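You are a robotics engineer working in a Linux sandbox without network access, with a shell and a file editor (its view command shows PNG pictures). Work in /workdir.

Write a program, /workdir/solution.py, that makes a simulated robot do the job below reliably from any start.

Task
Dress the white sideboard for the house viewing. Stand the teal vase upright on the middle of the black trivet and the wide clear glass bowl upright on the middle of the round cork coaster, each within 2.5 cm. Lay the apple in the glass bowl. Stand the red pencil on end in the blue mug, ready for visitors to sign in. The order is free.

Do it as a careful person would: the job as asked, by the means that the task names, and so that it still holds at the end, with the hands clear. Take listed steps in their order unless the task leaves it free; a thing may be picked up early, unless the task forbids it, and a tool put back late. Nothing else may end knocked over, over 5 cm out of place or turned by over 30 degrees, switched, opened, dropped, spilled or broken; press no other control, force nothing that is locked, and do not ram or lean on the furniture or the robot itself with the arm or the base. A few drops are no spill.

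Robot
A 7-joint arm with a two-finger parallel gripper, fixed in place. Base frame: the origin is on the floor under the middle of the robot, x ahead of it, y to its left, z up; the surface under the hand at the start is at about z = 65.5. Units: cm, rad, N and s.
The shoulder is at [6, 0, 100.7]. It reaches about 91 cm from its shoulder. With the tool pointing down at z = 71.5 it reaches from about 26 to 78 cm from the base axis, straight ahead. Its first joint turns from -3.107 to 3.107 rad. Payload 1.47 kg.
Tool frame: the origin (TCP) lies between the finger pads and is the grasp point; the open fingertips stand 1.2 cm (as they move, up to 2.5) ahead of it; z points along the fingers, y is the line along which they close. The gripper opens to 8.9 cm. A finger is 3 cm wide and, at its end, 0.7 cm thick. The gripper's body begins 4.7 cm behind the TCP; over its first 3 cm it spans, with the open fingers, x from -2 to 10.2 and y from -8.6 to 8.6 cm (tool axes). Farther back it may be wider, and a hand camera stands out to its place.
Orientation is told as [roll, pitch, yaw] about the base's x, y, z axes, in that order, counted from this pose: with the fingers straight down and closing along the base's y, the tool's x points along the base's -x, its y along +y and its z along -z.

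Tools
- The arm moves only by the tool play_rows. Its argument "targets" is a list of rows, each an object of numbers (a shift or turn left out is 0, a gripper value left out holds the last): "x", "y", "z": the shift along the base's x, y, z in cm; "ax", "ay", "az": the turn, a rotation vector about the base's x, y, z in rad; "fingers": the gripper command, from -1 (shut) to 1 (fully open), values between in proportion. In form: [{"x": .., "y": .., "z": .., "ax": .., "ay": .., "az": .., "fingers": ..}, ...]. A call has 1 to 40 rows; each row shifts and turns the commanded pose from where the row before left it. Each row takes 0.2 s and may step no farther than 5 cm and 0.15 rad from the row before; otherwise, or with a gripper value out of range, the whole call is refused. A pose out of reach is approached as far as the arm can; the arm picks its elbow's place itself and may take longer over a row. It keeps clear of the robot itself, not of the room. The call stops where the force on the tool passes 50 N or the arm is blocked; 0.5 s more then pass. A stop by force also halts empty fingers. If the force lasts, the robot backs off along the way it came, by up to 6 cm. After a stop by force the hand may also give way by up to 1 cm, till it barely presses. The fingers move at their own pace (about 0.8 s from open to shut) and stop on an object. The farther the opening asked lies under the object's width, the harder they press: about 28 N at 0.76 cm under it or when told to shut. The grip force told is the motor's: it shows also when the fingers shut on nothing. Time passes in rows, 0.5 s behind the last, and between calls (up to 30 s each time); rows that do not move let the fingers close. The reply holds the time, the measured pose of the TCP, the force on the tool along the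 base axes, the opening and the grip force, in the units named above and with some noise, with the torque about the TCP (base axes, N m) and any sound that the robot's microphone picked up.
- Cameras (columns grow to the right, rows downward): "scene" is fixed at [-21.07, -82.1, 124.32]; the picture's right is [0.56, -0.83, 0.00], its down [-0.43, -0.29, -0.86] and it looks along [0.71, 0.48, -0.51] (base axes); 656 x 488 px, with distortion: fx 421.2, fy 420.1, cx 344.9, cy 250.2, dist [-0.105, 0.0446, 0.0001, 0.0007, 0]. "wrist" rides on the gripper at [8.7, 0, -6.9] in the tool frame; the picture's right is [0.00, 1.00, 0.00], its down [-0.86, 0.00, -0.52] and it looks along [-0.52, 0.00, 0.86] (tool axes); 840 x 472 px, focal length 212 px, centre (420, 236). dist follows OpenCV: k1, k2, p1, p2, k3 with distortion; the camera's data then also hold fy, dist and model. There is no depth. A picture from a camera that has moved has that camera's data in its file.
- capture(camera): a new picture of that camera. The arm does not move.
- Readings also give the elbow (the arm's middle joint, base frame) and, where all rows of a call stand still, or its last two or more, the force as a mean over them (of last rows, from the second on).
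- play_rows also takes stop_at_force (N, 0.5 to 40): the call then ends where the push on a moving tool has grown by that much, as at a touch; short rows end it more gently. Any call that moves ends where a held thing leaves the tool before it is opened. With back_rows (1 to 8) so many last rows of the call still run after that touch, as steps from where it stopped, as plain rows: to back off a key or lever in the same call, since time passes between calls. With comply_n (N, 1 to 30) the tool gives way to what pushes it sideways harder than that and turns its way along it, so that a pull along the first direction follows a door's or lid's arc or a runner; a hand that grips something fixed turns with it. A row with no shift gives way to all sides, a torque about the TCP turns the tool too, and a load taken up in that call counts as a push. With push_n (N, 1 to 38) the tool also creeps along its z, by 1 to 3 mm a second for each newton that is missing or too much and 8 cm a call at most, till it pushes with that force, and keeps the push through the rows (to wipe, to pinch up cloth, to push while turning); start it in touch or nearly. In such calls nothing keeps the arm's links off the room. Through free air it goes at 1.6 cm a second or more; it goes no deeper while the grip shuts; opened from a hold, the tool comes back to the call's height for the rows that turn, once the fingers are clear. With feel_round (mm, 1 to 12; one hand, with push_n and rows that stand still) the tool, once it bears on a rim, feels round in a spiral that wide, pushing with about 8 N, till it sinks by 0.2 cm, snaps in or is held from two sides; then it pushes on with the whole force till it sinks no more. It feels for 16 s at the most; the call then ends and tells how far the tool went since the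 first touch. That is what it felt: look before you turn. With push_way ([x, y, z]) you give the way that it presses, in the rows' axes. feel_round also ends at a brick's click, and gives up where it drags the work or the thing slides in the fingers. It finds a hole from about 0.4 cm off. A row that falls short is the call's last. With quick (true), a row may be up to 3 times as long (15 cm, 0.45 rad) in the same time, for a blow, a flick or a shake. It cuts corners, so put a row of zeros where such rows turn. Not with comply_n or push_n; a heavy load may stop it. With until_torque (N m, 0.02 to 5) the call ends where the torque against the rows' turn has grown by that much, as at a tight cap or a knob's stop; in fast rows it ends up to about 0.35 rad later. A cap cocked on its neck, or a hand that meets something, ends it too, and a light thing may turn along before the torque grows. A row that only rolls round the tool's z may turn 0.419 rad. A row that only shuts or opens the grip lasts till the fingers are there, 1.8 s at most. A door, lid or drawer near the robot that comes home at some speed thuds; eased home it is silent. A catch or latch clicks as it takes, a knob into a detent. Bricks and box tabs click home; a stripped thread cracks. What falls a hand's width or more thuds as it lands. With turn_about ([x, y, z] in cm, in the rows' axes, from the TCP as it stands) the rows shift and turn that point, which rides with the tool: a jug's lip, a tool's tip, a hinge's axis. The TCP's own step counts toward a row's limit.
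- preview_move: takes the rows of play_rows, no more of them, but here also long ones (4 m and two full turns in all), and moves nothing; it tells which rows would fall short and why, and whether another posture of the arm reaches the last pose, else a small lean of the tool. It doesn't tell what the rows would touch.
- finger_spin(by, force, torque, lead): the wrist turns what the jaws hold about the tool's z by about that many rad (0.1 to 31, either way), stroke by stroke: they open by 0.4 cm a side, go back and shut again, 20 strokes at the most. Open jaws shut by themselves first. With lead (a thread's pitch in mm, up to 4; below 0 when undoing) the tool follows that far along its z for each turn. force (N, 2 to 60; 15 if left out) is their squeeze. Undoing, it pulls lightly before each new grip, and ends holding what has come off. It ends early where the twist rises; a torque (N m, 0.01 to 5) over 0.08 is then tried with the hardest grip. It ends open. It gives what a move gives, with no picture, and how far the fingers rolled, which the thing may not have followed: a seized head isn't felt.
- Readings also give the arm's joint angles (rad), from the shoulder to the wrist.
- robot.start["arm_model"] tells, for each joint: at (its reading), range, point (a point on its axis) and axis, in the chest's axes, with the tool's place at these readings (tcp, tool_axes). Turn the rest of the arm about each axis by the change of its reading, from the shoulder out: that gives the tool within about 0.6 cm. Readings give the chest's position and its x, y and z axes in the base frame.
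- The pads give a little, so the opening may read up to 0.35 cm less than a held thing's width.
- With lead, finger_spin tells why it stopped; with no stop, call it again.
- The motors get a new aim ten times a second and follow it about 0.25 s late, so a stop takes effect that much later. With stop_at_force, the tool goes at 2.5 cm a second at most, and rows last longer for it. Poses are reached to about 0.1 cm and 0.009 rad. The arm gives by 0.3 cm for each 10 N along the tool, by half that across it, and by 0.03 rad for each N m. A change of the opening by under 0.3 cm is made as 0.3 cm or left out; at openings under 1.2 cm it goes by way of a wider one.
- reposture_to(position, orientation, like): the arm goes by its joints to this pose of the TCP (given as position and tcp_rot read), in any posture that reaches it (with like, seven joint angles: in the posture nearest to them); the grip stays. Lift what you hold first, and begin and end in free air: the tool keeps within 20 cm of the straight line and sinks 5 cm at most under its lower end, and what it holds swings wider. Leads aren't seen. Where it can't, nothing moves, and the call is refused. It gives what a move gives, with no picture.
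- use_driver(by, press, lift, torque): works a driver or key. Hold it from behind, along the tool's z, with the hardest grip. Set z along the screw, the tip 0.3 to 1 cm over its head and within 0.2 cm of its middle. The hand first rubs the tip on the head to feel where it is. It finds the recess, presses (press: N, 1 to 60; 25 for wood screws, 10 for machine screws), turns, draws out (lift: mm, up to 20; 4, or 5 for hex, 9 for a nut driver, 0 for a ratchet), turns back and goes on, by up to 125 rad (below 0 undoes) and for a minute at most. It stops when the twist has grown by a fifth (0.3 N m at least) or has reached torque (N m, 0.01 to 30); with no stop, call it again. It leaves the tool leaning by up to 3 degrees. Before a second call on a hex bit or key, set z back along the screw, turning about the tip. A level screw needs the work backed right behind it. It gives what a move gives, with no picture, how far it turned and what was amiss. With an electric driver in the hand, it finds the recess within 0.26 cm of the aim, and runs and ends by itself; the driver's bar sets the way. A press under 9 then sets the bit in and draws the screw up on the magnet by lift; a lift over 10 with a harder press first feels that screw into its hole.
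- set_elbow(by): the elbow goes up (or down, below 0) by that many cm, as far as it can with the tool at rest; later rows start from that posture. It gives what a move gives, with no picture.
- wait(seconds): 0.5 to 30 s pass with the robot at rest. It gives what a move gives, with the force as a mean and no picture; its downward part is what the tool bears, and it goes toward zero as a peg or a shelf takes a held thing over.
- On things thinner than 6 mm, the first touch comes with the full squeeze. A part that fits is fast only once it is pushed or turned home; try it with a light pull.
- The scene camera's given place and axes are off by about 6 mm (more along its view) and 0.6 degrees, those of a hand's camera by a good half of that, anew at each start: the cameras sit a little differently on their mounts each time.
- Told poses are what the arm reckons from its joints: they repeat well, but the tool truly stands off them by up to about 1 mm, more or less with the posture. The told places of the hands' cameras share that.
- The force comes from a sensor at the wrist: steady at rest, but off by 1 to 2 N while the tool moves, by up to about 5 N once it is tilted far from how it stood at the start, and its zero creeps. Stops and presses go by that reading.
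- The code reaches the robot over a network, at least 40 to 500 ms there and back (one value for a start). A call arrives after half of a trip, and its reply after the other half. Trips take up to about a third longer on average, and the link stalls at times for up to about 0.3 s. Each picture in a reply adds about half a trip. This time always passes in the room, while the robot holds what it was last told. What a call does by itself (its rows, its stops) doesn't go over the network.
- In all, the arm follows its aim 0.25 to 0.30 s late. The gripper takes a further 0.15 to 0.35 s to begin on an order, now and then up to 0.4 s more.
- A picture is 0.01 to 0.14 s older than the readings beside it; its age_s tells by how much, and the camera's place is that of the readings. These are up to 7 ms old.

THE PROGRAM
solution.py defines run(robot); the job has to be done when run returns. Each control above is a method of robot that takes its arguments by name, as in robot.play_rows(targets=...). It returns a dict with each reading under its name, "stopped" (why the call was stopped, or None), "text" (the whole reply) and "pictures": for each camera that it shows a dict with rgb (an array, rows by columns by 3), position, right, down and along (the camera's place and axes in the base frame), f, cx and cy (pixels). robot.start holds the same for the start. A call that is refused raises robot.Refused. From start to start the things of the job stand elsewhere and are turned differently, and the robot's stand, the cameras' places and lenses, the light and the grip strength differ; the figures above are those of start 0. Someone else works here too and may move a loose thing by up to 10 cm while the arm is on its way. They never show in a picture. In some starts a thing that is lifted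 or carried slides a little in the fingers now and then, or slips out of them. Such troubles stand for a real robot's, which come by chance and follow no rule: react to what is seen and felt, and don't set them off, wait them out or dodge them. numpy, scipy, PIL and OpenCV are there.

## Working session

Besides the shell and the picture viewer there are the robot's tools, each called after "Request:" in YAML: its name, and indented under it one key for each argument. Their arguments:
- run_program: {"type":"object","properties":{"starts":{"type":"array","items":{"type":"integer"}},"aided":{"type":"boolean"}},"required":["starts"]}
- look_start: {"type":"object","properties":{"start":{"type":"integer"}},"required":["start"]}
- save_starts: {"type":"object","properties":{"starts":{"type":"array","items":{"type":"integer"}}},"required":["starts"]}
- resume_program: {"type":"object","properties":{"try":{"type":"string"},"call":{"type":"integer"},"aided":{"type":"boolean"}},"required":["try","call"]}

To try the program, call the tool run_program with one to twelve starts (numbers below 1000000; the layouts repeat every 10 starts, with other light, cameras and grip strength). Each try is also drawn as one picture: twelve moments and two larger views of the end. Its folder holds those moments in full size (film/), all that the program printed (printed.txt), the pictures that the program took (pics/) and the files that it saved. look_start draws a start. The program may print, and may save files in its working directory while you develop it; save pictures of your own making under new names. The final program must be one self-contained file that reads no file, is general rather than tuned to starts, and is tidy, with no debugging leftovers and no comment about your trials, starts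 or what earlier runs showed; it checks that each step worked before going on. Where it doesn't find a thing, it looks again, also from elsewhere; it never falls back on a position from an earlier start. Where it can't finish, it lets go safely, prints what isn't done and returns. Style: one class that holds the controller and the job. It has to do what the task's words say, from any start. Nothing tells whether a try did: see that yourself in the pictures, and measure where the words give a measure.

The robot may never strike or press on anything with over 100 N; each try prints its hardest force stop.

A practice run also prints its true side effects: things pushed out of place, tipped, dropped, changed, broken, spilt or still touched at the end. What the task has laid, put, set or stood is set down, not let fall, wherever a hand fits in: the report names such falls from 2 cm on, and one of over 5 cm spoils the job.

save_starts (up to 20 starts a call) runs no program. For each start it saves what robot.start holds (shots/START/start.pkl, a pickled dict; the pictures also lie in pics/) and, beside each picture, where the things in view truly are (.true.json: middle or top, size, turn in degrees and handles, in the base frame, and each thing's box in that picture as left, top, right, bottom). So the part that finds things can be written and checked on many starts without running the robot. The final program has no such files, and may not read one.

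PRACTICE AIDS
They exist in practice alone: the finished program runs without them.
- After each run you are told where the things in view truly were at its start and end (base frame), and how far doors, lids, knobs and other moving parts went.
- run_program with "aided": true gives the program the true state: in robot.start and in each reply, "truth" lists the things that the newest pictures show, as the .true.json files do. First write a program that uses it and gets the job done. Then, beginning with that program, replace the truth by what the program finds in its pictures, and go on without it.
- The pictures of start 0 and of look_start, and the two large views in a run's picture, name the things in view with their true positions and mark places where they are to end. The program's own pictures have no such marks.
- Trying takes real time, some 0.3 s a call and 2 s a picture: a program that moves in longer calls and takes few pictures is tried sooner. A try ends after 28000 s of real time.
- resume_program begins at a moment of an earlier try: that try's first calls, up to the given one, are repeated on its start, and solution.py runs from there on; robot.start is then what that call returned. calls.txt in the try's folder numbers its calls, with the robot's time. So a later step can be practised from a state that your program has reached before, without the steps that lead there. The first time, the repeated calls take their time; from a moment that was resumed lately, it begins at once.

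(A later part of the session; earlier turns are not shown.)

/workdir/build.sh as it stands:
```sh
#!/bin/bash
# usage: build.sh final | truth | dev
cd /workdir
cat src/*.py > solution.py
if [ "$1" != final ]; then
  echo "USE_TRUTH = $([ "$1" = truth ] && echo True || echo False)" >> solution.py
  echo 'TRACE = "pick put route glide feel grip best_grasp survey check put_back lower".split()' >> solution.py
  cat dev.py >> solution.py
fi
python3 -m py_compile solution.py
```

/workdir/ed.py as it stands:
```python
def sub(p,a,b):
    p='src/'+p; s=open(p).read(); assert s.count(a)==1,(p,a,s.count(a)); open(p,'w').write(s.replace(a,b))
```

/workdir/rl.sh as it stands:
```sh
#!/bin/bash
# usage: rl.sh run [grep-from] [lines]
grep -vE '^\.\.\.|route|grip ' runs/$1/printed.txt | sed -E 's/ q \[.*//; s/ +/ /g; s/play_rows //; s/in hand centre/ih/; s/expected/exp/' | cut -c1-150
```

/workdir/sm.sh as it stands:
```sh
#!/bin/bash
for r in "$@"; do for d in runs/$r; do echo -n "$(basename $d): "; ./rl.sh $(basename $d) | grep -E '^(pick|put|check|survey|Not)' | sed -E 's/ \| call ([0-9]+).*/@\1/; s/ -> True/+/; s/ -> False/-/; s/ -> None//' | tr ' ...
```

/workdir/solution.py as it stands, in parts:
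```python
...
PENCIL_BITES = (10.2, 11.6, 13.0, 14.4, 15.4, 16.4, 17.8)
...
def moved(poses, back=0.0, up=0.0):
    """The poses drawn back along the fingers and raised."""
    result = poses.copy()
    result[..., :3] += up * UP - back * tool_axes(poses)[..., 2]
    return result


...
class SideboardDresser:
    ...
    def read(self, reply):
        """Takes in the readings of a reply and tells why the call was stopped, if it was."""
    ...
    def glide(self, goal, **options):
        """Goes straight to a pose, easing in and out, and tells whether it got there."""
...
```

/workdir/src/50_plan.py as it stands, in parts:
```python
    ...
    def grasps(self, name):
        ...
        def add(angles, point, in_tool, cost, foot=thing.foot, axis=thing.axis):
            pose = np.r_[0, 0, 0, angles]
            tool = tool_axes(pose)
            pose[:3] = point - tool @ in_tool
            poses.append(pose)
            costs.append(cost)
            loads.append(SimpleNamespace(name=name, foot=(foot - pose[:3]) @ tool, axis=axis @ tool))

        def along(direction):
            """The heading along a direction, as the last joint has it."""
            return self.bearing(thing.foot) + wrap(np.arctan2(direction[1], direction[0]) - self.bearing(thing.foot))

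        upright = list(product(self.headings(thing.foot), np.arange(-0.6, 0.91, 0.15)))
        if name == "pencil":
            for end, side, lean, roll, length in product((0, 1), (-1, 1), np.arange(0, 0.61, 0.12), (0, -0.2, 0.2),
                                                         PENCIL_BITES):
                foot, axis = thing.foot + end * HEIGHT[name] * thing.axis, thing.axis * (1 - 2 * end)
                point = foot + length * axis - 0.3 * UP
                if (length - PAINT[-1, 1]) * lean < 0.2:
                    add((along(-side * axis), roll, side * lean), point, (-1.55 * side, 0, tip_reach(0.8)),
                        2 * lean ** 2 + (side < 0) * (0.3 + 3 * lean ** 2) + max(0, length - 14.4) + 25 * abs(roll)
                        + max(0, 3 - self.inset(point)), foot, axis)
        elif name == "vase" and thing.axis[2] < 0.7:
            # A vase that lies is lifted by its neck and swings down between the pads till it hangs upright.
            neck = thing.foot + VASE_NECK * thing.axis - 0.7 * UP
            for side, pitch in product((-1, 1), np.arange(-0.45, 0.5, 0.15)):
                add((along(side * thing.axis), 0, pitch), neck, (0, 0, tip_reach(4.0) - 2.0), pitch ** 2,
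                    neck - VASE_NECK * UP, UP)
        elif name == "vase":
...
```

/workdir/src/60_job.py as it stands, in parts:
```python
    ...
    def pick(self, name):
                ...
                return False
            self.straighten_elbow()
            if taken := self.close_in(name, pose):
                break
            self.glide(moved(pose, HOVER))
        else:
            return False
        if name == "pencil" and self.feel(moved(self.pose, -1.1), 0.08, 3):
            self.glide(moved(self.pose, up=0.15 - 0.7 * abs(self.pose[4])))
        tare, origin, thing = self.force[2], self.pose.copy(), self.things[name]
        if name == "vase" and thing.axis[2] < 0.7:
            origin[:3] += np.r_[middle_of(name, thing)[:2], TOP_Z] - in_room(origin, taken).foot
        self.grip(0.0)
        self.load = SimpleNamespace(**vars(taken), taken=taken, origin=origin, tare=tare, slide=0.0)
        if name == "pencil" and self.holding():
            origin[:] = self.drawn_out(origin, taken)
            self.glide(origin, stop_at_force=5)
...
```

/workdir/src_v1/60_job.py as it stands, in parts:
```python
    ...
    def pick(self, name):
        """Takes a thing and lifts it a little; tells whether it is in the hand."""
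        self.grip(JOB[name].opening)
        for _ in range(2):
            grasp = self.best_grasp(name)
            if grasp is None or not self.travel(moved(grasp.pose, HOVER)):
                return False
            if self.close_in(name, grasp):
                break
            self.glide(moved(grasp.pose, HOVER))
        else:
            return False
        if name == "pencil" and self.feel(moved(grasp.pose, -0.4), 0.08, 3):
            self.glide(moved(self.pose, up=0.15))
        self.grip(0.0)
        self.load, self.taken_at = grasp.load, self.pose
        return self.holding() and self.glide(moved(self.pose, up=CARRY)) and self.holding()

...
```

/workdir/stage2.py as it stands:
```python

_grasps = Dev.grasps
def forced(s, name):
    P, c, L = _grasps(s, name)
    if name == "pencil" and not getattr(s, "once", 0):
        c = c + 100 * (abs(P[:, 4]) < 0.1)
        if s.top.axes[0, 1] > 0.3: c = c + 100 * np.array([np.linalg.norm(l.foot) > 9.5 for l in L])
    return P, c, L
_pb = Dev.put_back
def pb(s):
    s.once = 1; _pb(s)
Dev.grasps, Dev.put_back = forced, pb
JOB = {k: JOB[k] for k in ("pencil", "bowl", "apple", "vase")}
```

```bash
cd /workdir; ./sm.sh '019_*'; for r in 41 43; do ./rl.sh 019_start$r | grep -B7 -A5 -E '! .*(50|passed|limit)' | grep -vE '^ find (tin|dish|trivet|coaster)' | grep -B7 -A5 -E 'force' | cut -c1-210; echo; done
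```

```text
019_start40: survey list@12 pick pencil-@23 put_back@25 survey@37 pick pencil+@51 put pencil+@62 check pencil+@63 pick bowl+@75 put bowl+@84 check bowl+@85 pick apple+@96 put apple+@109 check apple+@110 pick vase+@122 put vase+@132 check vase+@133 survey@146 
019_start41: survey list@14 pick pencil-@25 put_back@27 survey@40 pick pencil+@54 put pencil+@65 check pencil+@66 pick bowl+@78 put bowl+@87 check bowl+@88 pick apple+@99 put apple+@111 check apple+@112 pick vase+@124 put vase+@133 check vase+@134 survey@147 
019_start43: survey list@14 pick pencil-@26 put_back@28 survey@42 pick pencil+@57 put pencil+@68 check pencil+@75 pick bowl+@86 put bowl+@95 check bowl+@96 pick apple+@111 put apple+@123 check apple+@124 pick vase+@135 put vase+@144 check vase+@145 survey@158 
019_start44: survey list@13 pick pencil-@23 put_back@25 survey@39 pick pencil+@53 put pencil+@63 check pencil+@64 pick bowl+@77 put bowl+@86 check bowl+@87 pick apple+@99 put apple+@111 check apple+@112 pick vase+@123 put vase+@132 check vase+@133 survey@145 
 find pencil pic 4 seen score [0.64] err 0.3 [30.76 21.7 65.9 ]
 feel [33.7 27.08 72.65 0.84 -0.2 -0.24] 0.45 5 -> False | call 20 at [33.68 26.9 72.55 0.83 -0.2 -0.23] w 2.35 F [0. 0.2 0.3]
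 find pencil pic 5 seen score [0.64] err 0.6 [30.68 21.32 65.9 ]
 feel [33.67 25.46 69.03 0.81 -0.2 -0.24] 0.45 5 -> False | call 22 at [33.69 25.53 69.08 0.81 -0.21 -0.24] w 2.35 F [0.1 0.3 0.5]
 find pencil pic 6 seen score [0.63] err 0.6 [30.68 21.24 65.9 ]
 ! 24 69.4 stopped in row 10: touch [] [33.73, 25.35, 68.56] [-0.2, 0.2, 0.5] 2.35
 feel [33.67 25.19 68.03 0.81 -0.21 -0.24] 0.08 3 -> True | call 24 at [33.73 25.35 68.56 0.81 -0.21 -0.24] w 2.35 F [-0.2 0.2 0.5]
 ! 25 71.0 stopped in row 1: the force on the tool passed its limit at 50 N (the readings are from after the stop) ['stops so far: 1, the hardest at 5
pick pencil -> False | call 25 at [33.74 25.53 68.78 0.81 -0.21 -0.24] w 0.0 F [-0.1 1. 4.6]
 ! 26 73.0 ['stops so far: 1, the hardest at 50 N'] [33.72, 25.53, 68.8] [0.1, 0.0, 0.1] 3.0
 ! 27 75.0 ['stops so far: 1, the hardest at 50 N'] [33.93, 28.78, 79.21] [0.1, 0.3, 0.0] 3.0
put_back -> None | call 27
 ! 28 76.7 ['stops so far: 1, the hardest at 50 N'] [33.93, 28.78, 79.19] [-0.2, 0.3, 0.0] 8.83

 find pencil pic 4 seen score [0.65] err 0.5 [24.34 25.9 65.9 ]
 feel [25.6 25.29 72.49 -1.99 -0.2 -0. ] 0.45 5 -> False | call 21 at [25.57 25.41 72.4 -1.98 -0.21 -0. ] w 2.34 F [ 0.2 0. -0.2]
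 find pencil pic 5 seen score [0.64] err 0.5 [24.34 25.98 65.9 ]
 feel [24.9 25.66 68.76 -2.01 -0.2 -0. ] 0.45 5 -> False | call 23 at [24.97 25.62 68.84 -2.01 -0.2 -0. ] w 2.34 F [ 0.1 0. -0.4]
 find pencil pic 6 seen score [0.63] err 0.8 [24.56 26.12 65.9 ]
 ! 25 60.9 stopped in row 9: touch [] [24.91, 25.68, 68.29] [0.2, 0.1, 0.0] 2.34
 feel [24.77 25.71 67.76 -2.01 -0.2 -0. ] 0.08 3 -> True | call 25 at [24.91 25.68 68.29 -2.01 -0.2 -0. ] w 2.34 F [0.2 0.1 0. ]
 ! 26 62.5 stopped in row 1: the force on the tool passed its limit at 50 N (the readings are from after the stop) ['stops so far: 1, the hardest at 5
pick pencil -> False | call 26 at [25.09 25.71 68.57 -2.01 -0.2 -0. ] w 0.0 F [ 0.2 -0.5 2.1]
 ! 27 63.8 ['stops so far: 1, the hardest at 50 N'] [25.08, 25.71, 68.58] [0.1, 0.1, -0.3] 3.01
 ! 28 65.7 ['stops so far: 1, the hardest at 50 N'] [27.05, 24.79, 79.41] [0.0, -0.1, -0.3] 3.01
put_back -> None | call 28
 ! 29 67.3 ['stops so far: 1, the hardest at 50 N'] [27.05, 24.79, 79.39] [-0.1, 0.2, -0.5] 8.86
```

```bash
cd /workdir; pkill -f t_pen2; sleep 1; pkill -f t_pen2; python3 - <<'E'
from ed import *
sub('50_plan.py','''            for end, side, lean, roll, length in product((0, 1), (-1, 1), np.arange(0, 0.61, 0.12), (0, -0.2, 0.2),
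                                                         PENCIL_BITES):
''','''            for end, side, lean, length in product((0, 1), (-1, 1), np.arange(0, 0.61, 0.12), PENCIL_BITES):
''')
sub('50_plan.py','add((along(-side * axis), roll, side * lean)','add((along(-side * axis), 0, side * lean)')
sub('50_plan.py',' + 25 * abs(roll)','')
sub('60_job.py','self.glide(moved(self.pose, up=0.15 - 0.7 * abs(self.pose[4])))','self.glide(moved(self.pose, up=0.15))')
s=open('stage2.py').read()
s=s.replace('''        c = c + 100 * (abs(P[:, 4]) < 0.1)
        if s.top.axes[0, 1] > 0.3: c = c + 100 * np.array([np.linalg.norm(l.foot) > 9.5 for l in L])
''','''        n = np.array([np.linalg.norm(l.foot) for l in L])
        c = c + 100 * ((n > 9.5) if s.top.axes[0, 1] > 0.3 else (n < 16.3) | (abs(P[:, 5]) > 0.05))
''')
open('stage2.py','w').write(s)
E
./build.sh dev; cat stage2.py >> solution.py
```

```text
(no output)
```

Request:
run_program:
  starts: [42,45,46,48]
  aided: true

```text
start 42: the program ran to its end; ended at 340 s after 137 calls; force stops 0; side effects: none; picture: runs/020_start42/film.png
truly, at the start (base frame, cm): teal vase middle [66.8, -30.4, 76.0], turned -156.0 degrees; trivet top [46.8, -28.5, 67.3], turned 82.0 degrees; glass candle bowl middle [32.2, 42.8, 69.5], turned 75.0 degrees; coaster top [62.3, 35.3, 66.1], turned -20.0 degrees; apple middle [39.5, 28.5, 68.8], turned 18.0 degrees; pencil middle [42.2, 16.1, 65.9], turned -144.0 degrees; mug middle [62.9, -12.4, 70.2], turned -96.0 degrees; lid middle [49.0, -4.6, 77.9], turned 180.0 degrees; trivet middle [46.8, -28.5, 66.4], turned 82.0 degrees; candle tin middle [49.0, -4.6, 71.9], turned 180.0 degrees
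truly, at the end (base frame, cm): teal vase middle [47.2, -28.7, 77.8], turned -149.0 degrees; trivet top [46.8, -28.5, 67.3], turned 82.0 degrees; glass candle bowl middle [62.1, 35.6, 70.1], turned 73.0 degrees; coaster top [62.3, 35.3, 66.1], turned -20.0 degrees; apple middle [62.1, 35.5, 69.8], turned 29.0 degrees; pencil middle [64.6, -9.5, 73.2], turned -147.0 degrees; mug middle [62.9, -12.4, 70.2], turned -96.0 degrees; coaster middle [62.3, 35.3, 65.8], turned -20.0 degrees; lid middle [49.0, -4.6, 77.9], turned 180.0 degrees
truly, parts that move: sliding sideboard door slides from 0 (shut) to 390 (open) mm: 0 at the start, 0 to 0 on the way, 0 at the end
..........................................................................................................................................................................................................................................................................................................................................................................................................................................................................................................................................................................................................................................................................................................................................................................................................................................................................................................................................................................................................................................................................................................................................................................................................................................................................................................................................................................................................................................................................................................................................................................................................................................................................................................................................................................................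.........................................................................................................................................................................................................................................................................................................................................................................................................................................................................................................................................................................................................................................................................................................................................................................................................

start 45: the program ran to its end; ended at 323 s after 154 calls; force stops 0; side effects: none; picture: runs/020_start45/film.png
truly, at the start (base frame, cm): teal vase middle [73.3, 27.3, 76.0], turned -133.0 degrees; trivet top [44.9, 16.8, 67.3], turned -7.0 degrees; glass candle bowl middle [9.4, 81.1, 69.5], turned 65.0 degrees; coaster top [14.0, 62.5, 66.1], turned -75.0 degrees; apple middle [5.3, 49.1, 68.8], turned -163.0 degrees; pencil middle [14.5, 47.7, 65.9], turned -136.0 degrees; mug middle [40.0, 56.8, 70.2], turned 67.0 degrees; lid middle [30.5, 45.8, 77.9], turned -135.0 degrees
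truly, at the end (base frame, cm): teal vase middle [44.9, 16.9, 77.8], turned -129.0 degrees; trivet top [44.9, 16.8, 67.3], turned -7.0 degrees; glass candle bowl middle [13.9, 62.8, 70.1], turned 61.0 degrees; coaster top [14.0, 62.5, 66.1], turned -75.0 degrees; apple middle [13.8, 62.8, 69.8], turned -161.0 degrees; pencil middle [37.8, 56.4, 73.4], turned 148.0 degrees; mug middle [40.0, 56.8, 70.2], turned 67.0 degrees; coaster middle [14.0, 62.5, 65.8], turned -75.0 degrees; lid middle [30.5, 45.8, 77.9], turned -135.0 degrees
truly, parts that move: white sideboard upper dining drawer slides from 0 (shut) to 320 (open) mm: 0 at the start, 0 to 0 on the way, 0 at the end; sliding sideboard door slides from 0 (shut) to 390 (open) mm: 0 at the start, 0 to 0 on the way, 0 at the end; white sideboard upper lounge drawer slides from 0 (shut) to 320 (open) mm: 0 at the start, 0 to 0 on the way, 0 at the end
....................................................................................................................................................................................................................................................................................................................................................................................................................................................................................................................................................................................................................................................................................................................................................................................................................................................................................................................................................................................................................................................................................................................................................................................................................................................................................................................................................................................................................................................................................................................................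...............................................................................................................................................................................................................................................................................................................................................................................................................................................................................................................................................................................................................................................................................................................................................................................................................................................................................................................................................................................................................................................................

start 46: the program ran to its end; ended at 348 s after 151 calls; force stops 0; side effects: none; picture: runs/020_start46/film.png
truly, at the start (base frame, cm): teal vase middle [72.7, -19.6, 76.0], turned 42.0 degrees; trivet top [48.3, -16.3, 67.3], turned -5.0 degrees; glass candle bowl middle [46.5, 58.6, 69.5], turned -178.0 degrees; coaster top [54.0, 35.5, 66.1], turned -9.0 degrees; apple middle [40.5, 25.1, 68.8], turned 35.0 degrees; pencil middle [33.6, -4.6, 65.9], turned -100.0 degrees; mug middle [68.5, 0.7, 70.2], turned 2.0 degrees; trivet middle [48.3, -16.3, 66.4], turned -5.0 degrees; small dish middle [49.1, -32.5, 67.0], turned 180.0 degrees; lid middle [60.6, 16.0, 77.9], turned 180.0 degrees
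truly, at the end (base frame, cm): teal vase middle [48.4, -16.2, 77.8], turned 37.0 degrees; trivet top [48.3, -16.3, 67.3], turned -5.0 degrees; glass candle bowl middle [54.3, 35.8, 70.1], turned -178.0 degrees; apple middle [54.3, 35.7, 69.8], turned 34.0 degrees; pencil middle [67.1, 2.5, 73.2], turned -103.0 degrees; mug middle [68.5, 0.7, 70.2], turned 2.0 degrees; coaster middle [54.0, 35.5, 65.8], turned -9.0 degrees
.................................................................................................................................................................................................................................................................................................................................................................................................................................................................................................................................................................................................................................................................................................................................................................................................................................................................................................................................................................................................................................................................................................................................................................................................................................................................................................................................................................................................................................................................................................................................................................................................................................................................................................................................................................................................................................................................................................................................................................................................................................................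..................................................................................................................................................................................................................................................................................................................................................................................................................................................................................................................................................

start 48: the program ran to its end; ended at 411 s after 194 calls; force stops 0; side effects: none; picture: runs/020_start48/film.png
truly, at the start (base frame, cm): teal vase middle [69.9, 32.0, 76.0], turned -170.0 degrees; trivet top [48.8, 18.7, 67.3], turned -114.0 degrees; glass candle bowl middle [11.3, 72.7, 69.5], turned -7.0 degrees; coaster top [30.5, 57.3, 66.1], turned -145.0 degrees; apple middle [18.7, 42.2, 68.8], turned 2.0 degrees; pencil middle [34.0, 23.3, 65.9], turned -132.0 degrees; mug middle [50.5, 46.8, 70.2], turned 111.0 degrees; lid middle [36.8, 38.2, 77.9], turned -135.0 degrees; candle tin middle [36.8, 38.2, 71.9], turned -135.0 degrees
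truly, at the end (base frame, cm): teal vase middle [48.9, 18.6, 77.8], turned -173.0 degrees; trivet top [48.8, 18.7, 67.3], turned -114.0 degrees; glass candle bowl middle [30.5, 57.8, 70.1], turned -17.0 degrees; coaster top [30.5, 57.3, 66.1], turned -145.0 degrees; apple middle [30.5, 57.8, 69.7], turned 1.0 degrees; pencil middle [51.8, 46.8, 73.3], turned -108.0 degrees; mug middle [50.5, 46.8, 70.2], turned 111.0 degrees; coaster middle [30.5, 57.3, 65.8], turned -145.0 degrees
truly, parts that move: white sideboard upper lounge drawer slides from 0 (shut) to 320 (open) mm: 0 at the start, 0 to 0 on the way, 0 at the end; sliding sideboard door slides from 0 (shut) to 390 (open) mm: 0 at the start, 0 to 0 on the way, 0 at the end; white sideboard upper dining drawer slides from 0 (shut) to 320 (open) mm: 0 at the start, 0 to 0 on the way, 0 at the end
......................................................................................................................................................................................................................................................................................................................................................................................................................................................................................................................................................................................................................................................................................................................................................................................................................................................................................................................................................................................................................................................................................................................................................................................................................................................................................................................................................................................................................................................................................................................................................................................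.............................................................................................................................................................................................................................................................................................................................................................................................................................................................................................................................................................................................................................................................................................................................................................................................................................................................................................................................................................................................................
```

```bash
cd /workdir; ./sm.sh '020_*'; for r in 45 48; do ./rl.sh 020_start$r | awk '/pick bowl/{exit} 1' | grep -vE '^ find (tin|dish|trivet|coaster|mug|apple|vase)|^ feel|set_elbow|touch' | cut -c1-150 | head -34; echo; done
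```

```text
020_start42: survey list@13 pick pencil+@26 put pencil+@37 check pencil+@38 pick bowl+@50 put bowl+@59 check bowl+@60 pick apple+@72 put apple+@84 check apple+@85 pick vase-@88 survey@101 pick vase+@114 put vase+@124 check vase+@125 survey@137 
020_start45: survey list@12 pick pencil+@27 put pencil-@27 put_back@32 survey@45 pick pencil+@59 put pencil+@70 check pencil+@71 pick bowl+@84 put bowl+@93 check bowl+@94 pick apple+@106 put apple+@119 check apple+@120 pick vase+@131 put vase+@141 check vase+@142 survey@154 
020_start46: survey list@15 pick pencil+@29 put pencil+@40 check pencil+@41 pick bowl-@43 survey@68 pick bowl+@79 put bowl+@88 check bowl+@89 pick apple+@100 put apple+@113 check apple+@114 pick vase+@127 put vase+@137 check vase+@138 survey@151 
020_start48: survey list@13 pick pencil+@27 put pencil-@27 put_back@33 survey@46 pick pencil+@60 put pencil-@71 put_back@77 survey@89 pick pencil+@104 put pencil+@114 check pencil+@115 pick bowl+@125 put bowl+@134 check bowl+@135 pick apple+@146 put apple+@159 check apple+@160 pick vase+@171 put vase+@181 check vase+@182 survey@194 
survey list -> None | call 12
 best_grasp pencil -> [14.71 48.1 68.29 0.77 0. -0.12] | call 13
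 find pencil pic 4 seen score [0.65] err 0.2 [14.37 47.63 65.9 ]
 find pencil pic 5 seen score [0.64] err 0.2 [14.53 47.47 65.9 ]
 find pencil pic 6 seen score [0.64] err 0.2 [14.45 47.47 65.9 ]
 load pencil pic 7 swing 0.02 slide -0.2 err 0.1 tilt 5
pick pencil -> True | call 27 at [14.72 47.76 71.59 0.76 0. -0.13] w 0.71 F [ 0.2 -0.1 0. ]
put pencil -> False | call 27 at [14.72 47.76 71.59 0.76 0. -0.13] w 0.71 F [ 0.2 -0.1 0. ]
put_back -> None | call 32
 * pic 8 call 37 pencil [-3.5, 62.6, 65.9] tilt 0 z [65.5, 66.3] 
survey -> None | call 45
 best_grasp pencil -> [-7.66 58.7 68.56 0.75 0. 0.48] | call 46
 find pencil pic 11 seen score [0.65] err 0.2 [-3.34 62.74 65.9 ]
 find pencil pic 12 seen score [0.65] err 0.2 [-3.26 62.58 65.9 ]
 find pencil pic 13 seen score [0.65] err 0.3 [-3.26 62.66 65.9 ]
 load pencil pic 14 swing -0.02 slide -0.2 err 0.2 tilt 0
pick pencil -> True | call 59 at [-7.16 58.86 71.83 0.76 -0. 0.49] w 0.76 F [-0.4 -0.4 -0.3]
 load pencil pic 15 swing -0.06 slide 0.0 err 0.3 tilt 72
 lower [38.59 55.68 80.38 -0.54 0. -0.72] -> True | call 68
put pencil -> True | call 70 at [44.29 52.26 88.79 -0.54 0. -0.68] w 2.99 F [-0.3 0.1 -0.4]
 * pic 17 call 71 pencil [37.8, 56.4, 73.4] tilt 56 z [66.1, 80.6] 
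 find pencil pic 17 seen score [-0.01 0.44] err 1.3 [36.86 57.27 74.81]
check pencil -> True | call 71
 best_grasp bowl -> [ 4.43 80.96 73.49 1.53 0.28 0.45] | call 72
 find bowl pic 18 seen score [0.86] err 0.1 [ 9.27 81.11 69.42]
 find bowl pic 19 seen score [0.95] err 0.2 [ 9.27 80.95 69.42]
 find bowl pic 20 seen score [0.94] err 0.2 [ 9.27 81.19 69.42]
 load bowl pic 21 swing 0.00 slide 0.4 err 0.6 tilt 0

 find pencil pic 3 seen score [0.17] err 0.8 [34.59 22.75 65.9 ]
survey list -> None | call 13
 best_grasp pencil -> [34.34 22.49 68.29 0.81 0. 0.12] | call 14
 find pencil pic 4 seen score [0.64] err 0.1 [33.99 23.21 65.9 ]
 find pencil pic 5 seen score [0.65] err 0.2 [34.07 23.13 65.9 ]
 find pencil pic 6 seen score [0.65] err 0.2 [33.99 23.13 65.9 ]
 load pencil pic 7 swing 0.00 slide 0.0 err 0.1 tilt 25
pick pencil -> True | call 27 at [33.85 22.89 71.45 0.86 -0. 0.11] w 0.68 F [ 0. 0.2 -0.4]
put pencil -> False | call 27 at [33.85 22.89 71.45 0.86 -0. 0.11] w 0.68 F [ 0. 0.2 -0.4]
put_back -> None | call 33
 * pic 8 call 38 pencil [61.3, 5.1, 65.9] tilt 0 z [65.5, 66.3] 
survey -> None | call 46
 best_grasp pencil -> [58.18 0.41 68.56 0.87 0. 0.48] | call 47
 find pencil pic 11 seen score [0.65] err 0.2 [61.39 5.3 65.9 ]
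 find pencil pic 12 seen score [0.65] err 0.3 [61.31 5.38 65.9 ]
 find pencil pic 13 seen score [0.65] err 0.3 [61.23 5.38 65.9 ]
 load pencil pic 14 swing 0.00 slide -0.2 err 0.1 tilt 12
pick pencil -> True | call 60 at [57.67 1.2 71.7 0.86 0. 0.48] w 0.68 F [0.3 0.1 0. ]
 ! 63 147.1 ['out of reach, approached as far as the arm can: row 21 (row 21: joint 1 at its end (1 is at the shoulder); short by 1.5 cm and 0.07 rad)
 glide [53.02 43.5 91.05 2.35 -0. -0.74] -> False | call 63 at [51.6 33.21 88.34 2.01 0. -0.45] w 0.68 F [ 0.2 -0.3 -0.3]
 load pencil pic 15 swing -0.02 slide -0.2 err 0.1 tilt 54
 ! 65 149.2 ['out of reach, approached as far as the arm can: row 3 (row 3: joint 1 at its end (1 is at the shoulder); short by 1.2 cm and 0.0 rad)'] 
 glide [51.6 33.21 92.34 2.01 0. -0.45] -> False | call 65 at [51.64 33.06 89.84 1.99 -0. -0.45] w 0.68 F [ 0.1 -0.2 -0.5]
 load pencil pic 16 swing -0.02 slide -0.2 err 0.0 tilt 54
 ! 67 151.4 ['out of reach, approached as far as the arm can: row 4 (row 4: joint 1 at its end (1 is at the shoulder); short by 0.4 cm and 0.0 rad)'] 
 ! 68 152.4 ['out of reach, approached as far as the arm can: row 2 (row 2: joint 1 at its end (1 is at the shoulder); short by 0.6 cm and 0.017 rad)'
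 glide [53.04 43.48 91.84 2.35 -0. -0.72] -> False | call 68 at [51.91 32.88 91.62 1.99 -0. -0.45] w 0.68 F [ 0.3 -0.2 -0.2]
 load pencil pic 17 swing -0.02 slide -0.2 err 0.1 tilt 54
 ! 70 154.0 ['out of reach, approached as far as the arm can: row 2 (row 2: joint 1 at its end (1 is at the shoulder); short by 0.6 cm and 0.017 rad)'
 glide [53.04 43.48 91.08 2.35 -0. -0.72] -> False | call 70 at [51.99 32.89 91.6 1.99 -0.01 -0.45] w 0.68 F [ 0.1 -0.2 -0.1]
 load pencil pic 18 swing -0.02 slide -0.2 err 0.1 tilt 55
put pencil -> False | call 71 at [51.99 32.89 91.6 1.99 -0.01 -0.45] w 0.68 F [ 0.1 -0.2 -0.1]
put_back -> None | call 77
 * pic 19 call 81 pencil [61.2, 5.3, 65.9] tilt 18 z [65.4, 66.4] 
```

```bash
cd /workdir && ./build.sh dev && wc -l src/* solution.py && cat src/10_head.py src/30_class.py
```

```text
   185 src/10_head.py
   143 src/20_vision.py
   220 src/30_class.py
   215 src/40_see.py
   130 src/50_plan.py
   210 src/60_job.py
  1206 solution.py
  2309 total
"""Dress the sideboard: vase on the trivet, bowl on the coaster, apple in the bowl, pencil in the mug.

Lengths are in cm and angles in rad.  A tool pose is (x, y, z, heading, roll, pitch): the heading is
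the bearing of the hand's camera side, the pitch leans the fingers toward that side and the roll leans
them to its left.  Every thing is a solid of revolution, placed by its foot and its axis.
"""
from contextlib import suppress
from functools import lru_cache
from itertools import product
from operator import itemgetter
from types import SimpleNamespace

import cv2
import numpy as np
from scipy.spatial.transform import Rotation

UP = np.array([0.0, 0.0, 1.0])
TOP_Z = 65.5
TOP_HALF = np.array([25.0, 60.0])
WALL_GAP = 1.0
PEDESTAL = np.array([[-14.0, -14.0, 0.0], [16.5, 21.5, 74.0]])
FULL_OPENING = 8.9
CAMERA_PLACE = np.array([8.7, 0.0, -6.9])
CAMERA_SIGHT = np.array([-0.52, 0.0, 0.855])
# The edges of a fully open fingertip that the camera sees in outline, end to end in the tool frame.
FINGER_LINES = np.array([[(1.56, 4.64, 1.02), (1.56, 5.07, 1.02)], [(1.56, 5.17, 0.8), (1.56, 5.17, -0.6)],
                         [(1.1, 4.44, 0.99), (-1.1, 4.44, 0.99)], [(-1.36, 4.44, 0.5), (-1.36, 4.44, -1.5)]])

# Outlines as (radius, height), from the foot up.
OUTLINE = {name: np.array(points, float) for name, points in {
    "vase": [(3.4, 0), (4.4, 2.0), (5.35, 4.6), (5.45, 6.5), (5.3, 9.0), (4.95, 12.0), (4.65, 13.2), (2.05, 16.8),
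             (2.1, 21.0)],
    "mug": [(3.65, 0), (3.7, 3.0), (3.9, 9.5)],
    "trivet": [(9.0, 1.0), (9.0, 1.8)],
    "coaster": [(5.0, 0), (5.0, 0.6)],
    "apple": [(2.1, 0), (3.15, 0.9), (3.6, 2.3), (3.65, 3.6), (3.5, 4.9), (3.05, 5.9), (2.2, 6.55)],
    "tin": [(5.8, 0), (6.2, 0.6), (6.25, 9.0), (5.3, 10.8), (5.3, 13.1)],
    "bowl": [(3.0, 0), (4.5, 1.2), (5.45, 2.7), (5.85, 4.5), (5.7, 6.0), (5.25, 7.85)],
    "dish": [(2.4, 0), (3.3, 1.4), (3.6, 2.9)],
    "pencil": [(0.4, 0), (0.4, 17.2)],
}.items()}
HEIGHT = {name: outline[-1, 1] for name, outline in OUTLINE.items()}
HOLLOW = ("vase", "mug", "bowl")
OPAQUE = ("vase", "mug", "tin", "apple")
# The middle line of the mug's handle as (radius, height), and how far it stands out at most.
HANDLE = np.array([(5.0, 8.0), (6.2, 7.6), (7.0, 6.6), (7.2, 5.5), (6.8, 4.3), (5.9, 3.3), (4.9, 2.7)])
HANDLE_REACH = 4.0
# For what others may stand on: how far from its middle they do, and how high over its foot.
SUPPORTS = {"trivet": (8.0, 1.8), "coaster": (4.5, 0.6), "bowl": (3.0, 0.45)}
# The radii of the sharp edges round each thing's top.
RIMS = {"vase": (2.15, 1.8), "mug": (3.9, 3.65), "trivet": (9.0,), "coaster": (5.0,), "tin": (5.25,),
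        "bowl": (5.3, 4.85), "dish": (3.6, 3.35)}
# Where the pencil is red, from its blunt end.
PAINT = np.array([(0.0, 0.9), (2.15, 15.9)])
# The evidence that it takes to believe in each thing, in the order in which they are sought.
PROOF = {"tin": 0.35, "vase": 0.4, "mug": 0.35, "apple": 0.2, "trivet": 0.22, "coaster": 0.22, "bowl": 0.33,
         "dish": 0.3, "pencil": 0.12}
# Sets of places to look down from, as (depth, length) from the middle of the top.
SWEEPS = ([(0, 36), (0, 0), (0, -36)], [(-12, 48), (-12, 16), (-12, -16), (-12, -48)], [(10, 24), (10, -24)])

# For each thing to move: where it goes, how far above that thing's foot it comes to rest, how much sooner it
# may touch, the opening to take it with, the openings that tell a good hold, and the opening to let it go with.
JOB = {
    "bowl": SimpleNamespace(goal="coaster", rest=0.6, slack=1.0, opening=3.6, held=(0.1, 1.8), release=3.0),
    "apple": SimpleNamespace(goal="bowl", rest=0.7, slack=1.8, opening=FULL_OPENING, held=(5.8, 8.0), release=8.5),
    "pencil": SimpleNamespace(goal="mug", rest=0.8, slack=2.0, opening=2.3, held=(0.3, 1.2), release=3.0),
    "vase": SimpleNamespace(goal="trivet", rest=1.8, slack=1.0, opening=8.0, held=(3.2, 5.0), release=7.0),
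}
# The weights, in N, that the wrist can tell from its own errors.
WEIGHT = {"vase": 4.4, "bowl": 2.6}
TRIES = 6
HOVER = 11.0
CARRY = 3.3
PENCIL_BITES = (10.2, 11.6, 13.0, 14.4, 15.4, 16.4, 17.8)
PENCIL_LEANS = np.array([0.25, 0.35, 0.45])
VASE_NECK = 19.1
APPLE_BITE = 0.4
BOWL_BITE = 2.8
BOWL_SLOPE = 0.28


def unit(vector):
    return vector / np.maximum(np.linalg.norm(vector, axis=-1, keepdims=True), 1e-9)


def wrap(angle):
    return (angle + np.pi) % (2 * np.pi) - np.pi


def level(bearing):
    """Level unit vectors with these bearings."""
    return np.stack([np.cos(bearing), np.sin(bearing), np.zeros_like(bearing)], axis=-1)


def tool_axes(poses):
    """The tool's x, y and z axes, as columns, at each pose."""
    angles = poses[..., 3:] * [1, 1, -1]
    return Rotation.from_euler("ZXY", angles).as_matrix() * [1, -1, -1]


def from_tool(poses, points):
    """Points of the tool frame in the base frame, for each pose."""
    return poses[..., None, :3] + points @ np.swapaxes(tool_axes(poses), -1, -2)


def apart(poses, others):
    """How far poses lie apart, a turn counting as the shift that it gives 8 cm from the TCP."""
    return np.linalg.norm((poses - others) * [1, 1, 1, 8, 8, 8], axis=-1)


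def moved(poses, back=0.0, up=0.0):
    """The poses drawn back along the fingers and raised."""
    result = poses.copy()
    result[..., :3] += up * UP - back * tool_axes(poses)[..., 2]
    return result


def frame_about(axis):
    """Rows of an orthonormal frame whose last is this axis, for each axis."""
    first = unit(np.cross(np.eye(3)[np.argmin(np.abs(axis), axis=-1)], axis))
    return np.stack([first, np.cross(axis, first), axis], axis=-2)


def circle(count):
    """Level unit vectors, evenly spread."""
    return level(np.linspace(0, 2 * np.pi, count, endpoint=False))


@lru_cache(None)
def surface(name, spacing=1.5):
    """Points spread over a thing's surface, and their normals, in its own frame."""
    outline = OUTLINE[name] if name in HOLLOW else np.vstack([OUTLINE[name], (0, HEIGHT[name])])
    points, normals = [], []
    for low, high in zip(outline, outline[1:]):
        (out, rise), count = unit(high - low), int(np.linalg.norm(high - low) / spacing) + 1
        for radius, height in np.linspace(low, high, 2 * count + 1)[1::2]:
            ring = circle(int(2 * np.pi * radius / spacing) + 3)
            points.append(radius * ring + height * UP)
            normals.append(rise * ring - out * UP)
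    return np.vstack(points), np.vstack(normals)


def middle_of(name, thing):
    return thing.foot + HEIGHT[name] / 2 * thing.axis


def in_room(pose, load):
    """The place of a thing that the tool holds at this pose; either may be several."""
    back = np.swapaxes(tool_axes(pose), -1, -2)
    return SimpleNamespace(foot=pose[..., :3] + load.foot @ back, axis=load.axis @ back)


def rings(name, thing):
    """Points on a thing's outline, all round it."""
    outline = OUTLINE[name]
    heights = np.union1d(outline[:, 1], np.arange(outline[0, 1], HEIGHT[name], 1.5))
    radii = np.interp(heights, outline[:, 1], outline[:, 0])
    local = radii[:, None, None] * circle(16) + heights[:, None, None] * UP
    return thing.foot + local @ frame_about(thing.axis)


def tip_reach(opening):
    """How far the fingertips stand ahead of the TCP."""
    return np.interp(opening, [0, 1.5, 4.0, 6.0, 7.5, 8.9], [2.5, 2.55, 2.45, 2.15, 1.8, 1.2])


def hand_boxes(opening):
    """The fingers and the rest of the hand, as boxes of (x, y, z) ranges in the tool frame."""
    tip, inner = tip_reach(opening), opening / 2
    elbow = np.interp(opening, [0, 4.0, 7.5, 8.9], [5.3, 7.1, 8.4, 8.7])
    fingers = [((-1.55, 1.55), (inner, inner + 0.7), (tip - 1.1, tip)),
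               ((-1.55, 1.55), (inner, inner + 1.35), (tip - 4.3, tip - 1.1)),
               ((-1.5, 1.5), (inner - 0.3, inner + 2.2), (tip - 6.2, tip - 4.3))]
    links = [((-0.8, 0.8), (inner + 1.0, elbow), (tip - 9.0, tip - 6.0))]
    body = [((-2.8, 2.8), (-5.2, 5.2), (-10.0, -4.7)), ((-3.8, 3.8), (-5.0, 5.0), (-15.0, -10.0)),
            ((-6.0, -3.0), (-1.9, 1.9), (-12.0, -8.2)), ((7.3, 11.0), (-2.0, 2.0), (-10.2, -6.7))]
    fingers, links = (side + [(x, (-y[1], -y[0]), z) for x, y, z in side] for side in (fingers, links))
    return fingers, links + body


def box_points(boxes, spacing=2.6):
    """A grid of points through each box."""
    return np.array([point for box in boxes for point in product(
        *(np.linspace(low, high, 2 + int((high - low) / spacing)) for low, high in box))])


class SideboardDresser:
    """Finds the things with the hand's camera, plans the hand's way among them and does the job."""

    def __init__(self, robot):
        self.robot = robot
        model, chest = robot.start["arm_model"], np.array(robot.start["chest position"])
        self.arm = SimpleNamespace(
            at=np.array(model["at"]), limits=np.array(model["range"]).T, points=model["point"] + chest,
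            axes=unit(np.array(model["axis"])), tcp=model["tcp"] + chest, tool=np.array(model["tool_axes"]).T)
        self.camera_shift = np.zeros(3)
        self.white = None
        self.top = None
        self.things = {}
        self.load = None
        self.tried = []
        self.read(robot.start)

    # ---- The arm's geometry

    def bearing(self, points):
        """The bearing of points as seen from the shoulder."""
        offset = points[..., :2] - self.arm.points[0, :2]
        return np.arctan2(offset[..., 1], offset[..., 0])

    def forward(self, joints):
        """TCP, tool axes, joint points and joint axes for each row of joint angles."""
        turn, shift = np.tile(np.eye(3), (len(joints), 1, 1)), np.zeros((len(joints), 3))
        points, axes = [], []
        for point, axis, change in zip(self.arm.points, self.arm.axes, (joints - self.arm.at).T):
            points.append(turn @ point + shift)
            axes.append(turn @ axis)
            turn = turn @ Rotation.from_rotvec(np.outer(change, axis)).as_matrix()
            shift = points[-1] - turn @ point
        return turn @ self.arm.tcp + shift, turn @ self.arm.tool, np.stack(points, 1), np.stack(axes, 1)

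    def inverse(self, poses):
        """Elbow-up joint angles for each pose, and the room they leave to the arm's limits."""
        bearing, wanted = self.bearing(poses), tool_axes(poses)
        joints = np.tile([0.0, 0.4, 0.0, 1.7, 0.0, 1.1, 0.0], (len(poses), 1))
        joints[:, 0], joints[:, 6] = bearing, bearing - poses[:, 3]
        joints[:, 5] -= poses[:, 5] * np.cos(joints[:, 6])
        for step in range(24):
            tcp, tool, points, axes = self.forward(joints)
            twist = Rotation.from_matrix(wanted @ tool.transpose(0, 2, 1)).as_rotvec()
            error = np.hstack([(poses[:, :3] - tcp) / 30, twist])
            jacobian = np.concatenate([np.cross(axes, tcp[:, None] - points) / 30, axes], axis=2)
            ease = -joints * [0, 0, 0.4, 0, 0.2, 0, 0] * (step < 18)
            rest = error - np.einsum("nj,njk->nk", ease, jacobian)
            gram = jacobian.transpose(0, 2, 1) @ jacobian + 1e-3 * np.eye(6)
            change = ease + (jacobian @ np.linalg.solve(gram, rest[..., None]))[..., 0]
            joints += change / np.maximum(np.abs(change).max(axis=1, keepdims=True) / 0.4, 1)
        low = np.maximum(self.arm.limits[0] + 0.1, [-9, -9, -9, 0.55, -9, -1.4, -9])
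        room = np.minimum(joints - low, self.arm.limits[1] - 0.1 - joints).min(axis=1)
        return joints, np.where(np.linalg.norm(error, axis=1) < 0.01, room, -1.0)

    # ---- Clearance

    def on_top(self, points):
        """Points along the sideboard top's depth (toward the wall) and length, from its middle."""
        return (points[..., :2] - self.top.middle) @ self.top.axes.T

    def inset(self, points):
        """How far points lie inside the edges of the sideboard's top."""
        return (TOP_HALF - np.abs(self.on_top(points))).min(axis=-1)

    def gaps(self, points, skip=()):
        """Distance from points to the wall, the pedestal and the things."""
        gap = np.maximum(PEDESTAL[0] - points, points - PEDESTAL[1]).max(axis=-1)
        if self.top:
            gap = np.minimum(gap, TOP_HALF[0] + WALL_GAP - self.on_top(points)[..., 0])
        for name, thing in self.things.items():
            if name in skip or (self.load and name == self.load.name):
                continue
            offset = points - thing.foot
            height = offset @ thing.axis
            radius = np.sqrt(np.maximum(np.einsum("...k,...k", offset, offset) - height ** 2, 0))
            side = radius - np.interp(height, OUTLINE[name][:, 1], OUTLINE[name][:, 0])
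            if name == "mug":
                side -= HANDLE_REACH * ramp(unit(offset[..., :2]) @ thing.handle[:2], 0.76, 0.95)
            end = np.maximum(height - HEIGHT[name], -height)
            gap = np.minimum(gap, np.where((side > 0) & (end > 0), np.hypot(side, end), np.maximum(side, end)))
        return gap

    def hand_gap(self, poses, opening, touching=()):
        """Least gap round the hand at each pose.  The fingers may be at the top and the things named."""
        fingers, body = (from_tool(poses, box_points(boxes)) for boxes in hand_boxes(opening))
        gap = np.minimum(self.gaps(body), body[..., 2] - TOP_Z).min(axis=-1)
        return np.minimum(gap, self.gaps(fingers, touching).min(axis=-1))

    def arm_gap(self, joints):
        """Least gap round the forearm and the wrist in each posture."""
        _, _, points, axes = self.forward(joints)
        links = [(points[:, 4] - back * axes[:, 4], 6.0) for back in (0, 7, 14, 21, 28)]
        links += [(points[:, 6] - back * axes[:, 6], 5.0) for back in (0, 5, 10)]
        return np.min([np.minimum(self.gaps(ball), ball[:, 2] - TOP_Z) - radius for ball, radius in links], axis=0)

    def effort(self, poses, opening, touching=(), backs=(0.0, 4.0, HOVER)):
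        """How awkward it is to bring the hand to each pose along its fingers; infinite where it can't be."""
        gap = np.min([self.hand_gap(moved(poses, back), opening, touching) for back in backs], axis=0)
        room, free = np.full(len(poses), -1.0), np.flatnonzero(gap > 0.3)
        if len(free):
            joints, near = self.inverse(poses[free])
            room[free] = np.minimum(near, self.inverse(moved(poses[free], backs[-1]))[1])
            gap[free] = np.minimum(gap[free], self.arm_gap(joints))
        cost = 3 * np.clip(1 - gap / 2.5, 0, None) ** 2 + 2.5 * np.clip(1 - room / 0.5, 0, None) ** 2
        return np.where((gap > 0.3) & (room > 0), cost, np.inf)

    def route(self, goal):
        """Corners of a clear way to the goal, or None.  A load is kept low and over the top."""
        start = self.pose
        aside = np.cross(UP, unit((goal - start)[:3] * [1, 1, 0] + 1e-6))
        detours = [(0.5, 0)] + list(product((0.25, 0.5, 0.75), (-24, -15, -8, 8, 15, 24)))
        ways = []
        for lift, (part, offset) in product((0, 2, 4, 7, 11, 16, 24, 32), detours):
            way = start + np.array([0, 0, part, 1, 1])[:, None] * (goal - start)
            way[1:4, 2] = np.maximum(way[1:4, 2], min(start[2], goal[2]) + lift)
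            way[2, :3] += offset * aside
            ways.append(way)
        ways = np.array(ways)
        lengths = apart(ways[:, 1:], ways[:, :-1])
        plain = lengths.sum(axis=1)
        if self.load:
            plain = plain + 0.15 * (lengths[:, 1:3].sum(axis=1) + 20) * (ways[:, 2, 2] - min(start[2], goal[2]))
        ends = self.way_gap(np.array([start, goal]))
        best, best_cost = None, np.inf
        for index in np.argsort(plain):
            if plain[index] >= best_cost:
                break
            poses = np.vstack([np.linspace(a, b, 2 + int(length / 2))[1:]
                               for a, b, length in zip(ways[index], ways[index, 1:], lengths[index])])
            gap = self.way_gap(poses)
            cost = plain[index] + 6 * np.sum(np.clip((2.5 if self.load else 4.0) - gap, 0, None) ** 2)
            if self.load:
                cost += 2 * np.sum(np.clip(6 - self.inset(poses), 0, None))
            if gap.min() < min(0.8, ends.min() - 0.2) or cost >= best_cost:
                continue
            joints, room = self.inverse(poses)
            if room.min() > min(0, room[0]) - 0.05 and self.arm_gap(joints).min() > 0:
                best, best_cost = ways[index], cost
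        if best is None:
            return None
        straight = np.linalg.norm(np.cross((best[2] - best[1])[:3], (best[3] - best[2])[:3])) < 1e-3
        return best[[1, 3, 4]] if straight else best[1:]

    def way_gap(self, poses):
        """Least gap round the hand and its load at each pose."""
        gap = self.hand_gap(poses, self.opening)
        if self.load:
            load = from_tool(poses, rings(self.load.name, self.load).reshape(-1, 3))
            gap = np.minimum(gap, self.gaps(load).min(axis=-1))
        return gap

    # ---- Moving

    def read(self, reply):
        """Takes in the readings of a reply and tells why the call was stopped, if it was."""
        self.joints = np.array(reply["joint angles"])
        self.opening = reply["gripper_width"]
        self.force = np.array(reply["ft_force"])
        position = np.array(reply["position"])
        tool = Rotation.from_euler("xyz", reply["tcp_rot"]).as_matrix() * [-1, 1, -1]
        heading, roll, pitch = Rotation.from_matrix(tool * [1, -1, -1]).as_euler("ZXY")
        near = self.bearing(position) - self.joints[6] - self.joints[4] * np.cos(self.joints[5])
        self.pose = np.r_[position, near + wrap(heading - near), roll, -pitch]
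        if self.load and self.holding():
            self.things[self.load.name] = in_room(self.pose, self.load)
        return reply["stopped"]

    def play(self, poses, **options):
        """Plays one row for each step between the poses."""
        tools = tool_axes(poses)
        turns = Rotation.from_matrix(tools[1:] @ tools[:-1].transpose(0, 2, 1)).as_rotvec()
        steps = np.hstack([np.diff(poses[:, :3], axis=0), turns]).tolist()
        rows = [dict(zip(("x", "y", "z", "ax", "ay", "az"), step)) for step in steps]
        return self.read(self.robot.play_rows(targets=rows, **options))

    def glide(self, goal, **options):
        """Goes straight to a pose, easing in and out, and tells whether it got there."""
        stride, turn = (2.0, 0.07) if self.load else (3.0, 0.09)
        change = goal - self.pose
        rows = max(np.linalg.norm(change[:3]) / stride, np.abs(change[3:]).sum() / turn)
        if rows < 0.03:
            return True
        calls = int(rows // 36) + 1
        for part in np.linspace(self.pose, goal, calls + 1)[1:]:
            share = np.linspace(0, 1, int(rows / calls) + 4)[:, None]
            if self.play(self.pose + share ** 2 * (3 - 2 * share) * (part - self.pose), **options):
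                return False
        return apart(goal, self.pose) < 1.0

    def feel(self, goal, stride, force):
        """Creeps straight to a pose and tells whether it touched something on the way."""
        rows = int(np.linalg.norm((goal - self.pose)[:3]) / stride) + 1
        poses = np.linspace(self.pose, goal, rows + 1)
        return any(self.play(poses[first:first + 41], stop_at_force=force) for first in range(0, rows, 40))

    def travel(self, goal):
        """Goes to a pose by a clear way and tells whether it got there.  A heavy load stops at any touch."""
        corners = self.route(goal)
        guard = {"stop_at_force": 3.5} if self.load and self.load.name in WEIGHT else {}
        return corners is not None and all(self.glide(corner, **guard) for corner in corners)

    def grip(self, opening):
        command = float(np.clip(2 * opening / FULL_OPENING - 1, -1, 1))
        self.read(self.robot.play_rows(targets=[{"fingers": command}]))

    def straighten_elbow(self):
        """Brings the arm to the elbow-up posture that the plans count on.  The hand leaves its place only if high."""
        joints, room = self.inverse(self.pose[None])
        if np.abs(joints[0] - self.joints).max() < 0.35:
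            return
        with suppress(self.robot.Refused):
            if room[0] > 0 and self.pose[2] > TOP_Z + 30:
                orientation = Rotation.from_matrix(tool_axes(self.pose) * [-1, 1, -1]).as_euler("xyz")
                self.read(self.robot.reposture_to(position=self.pose[:3].tolist(), orientation=orientation.tolist(),
                                                  like=joints[0].tolist()))
            else:
                self.read(self.robot.set_elbow(by=20))
```

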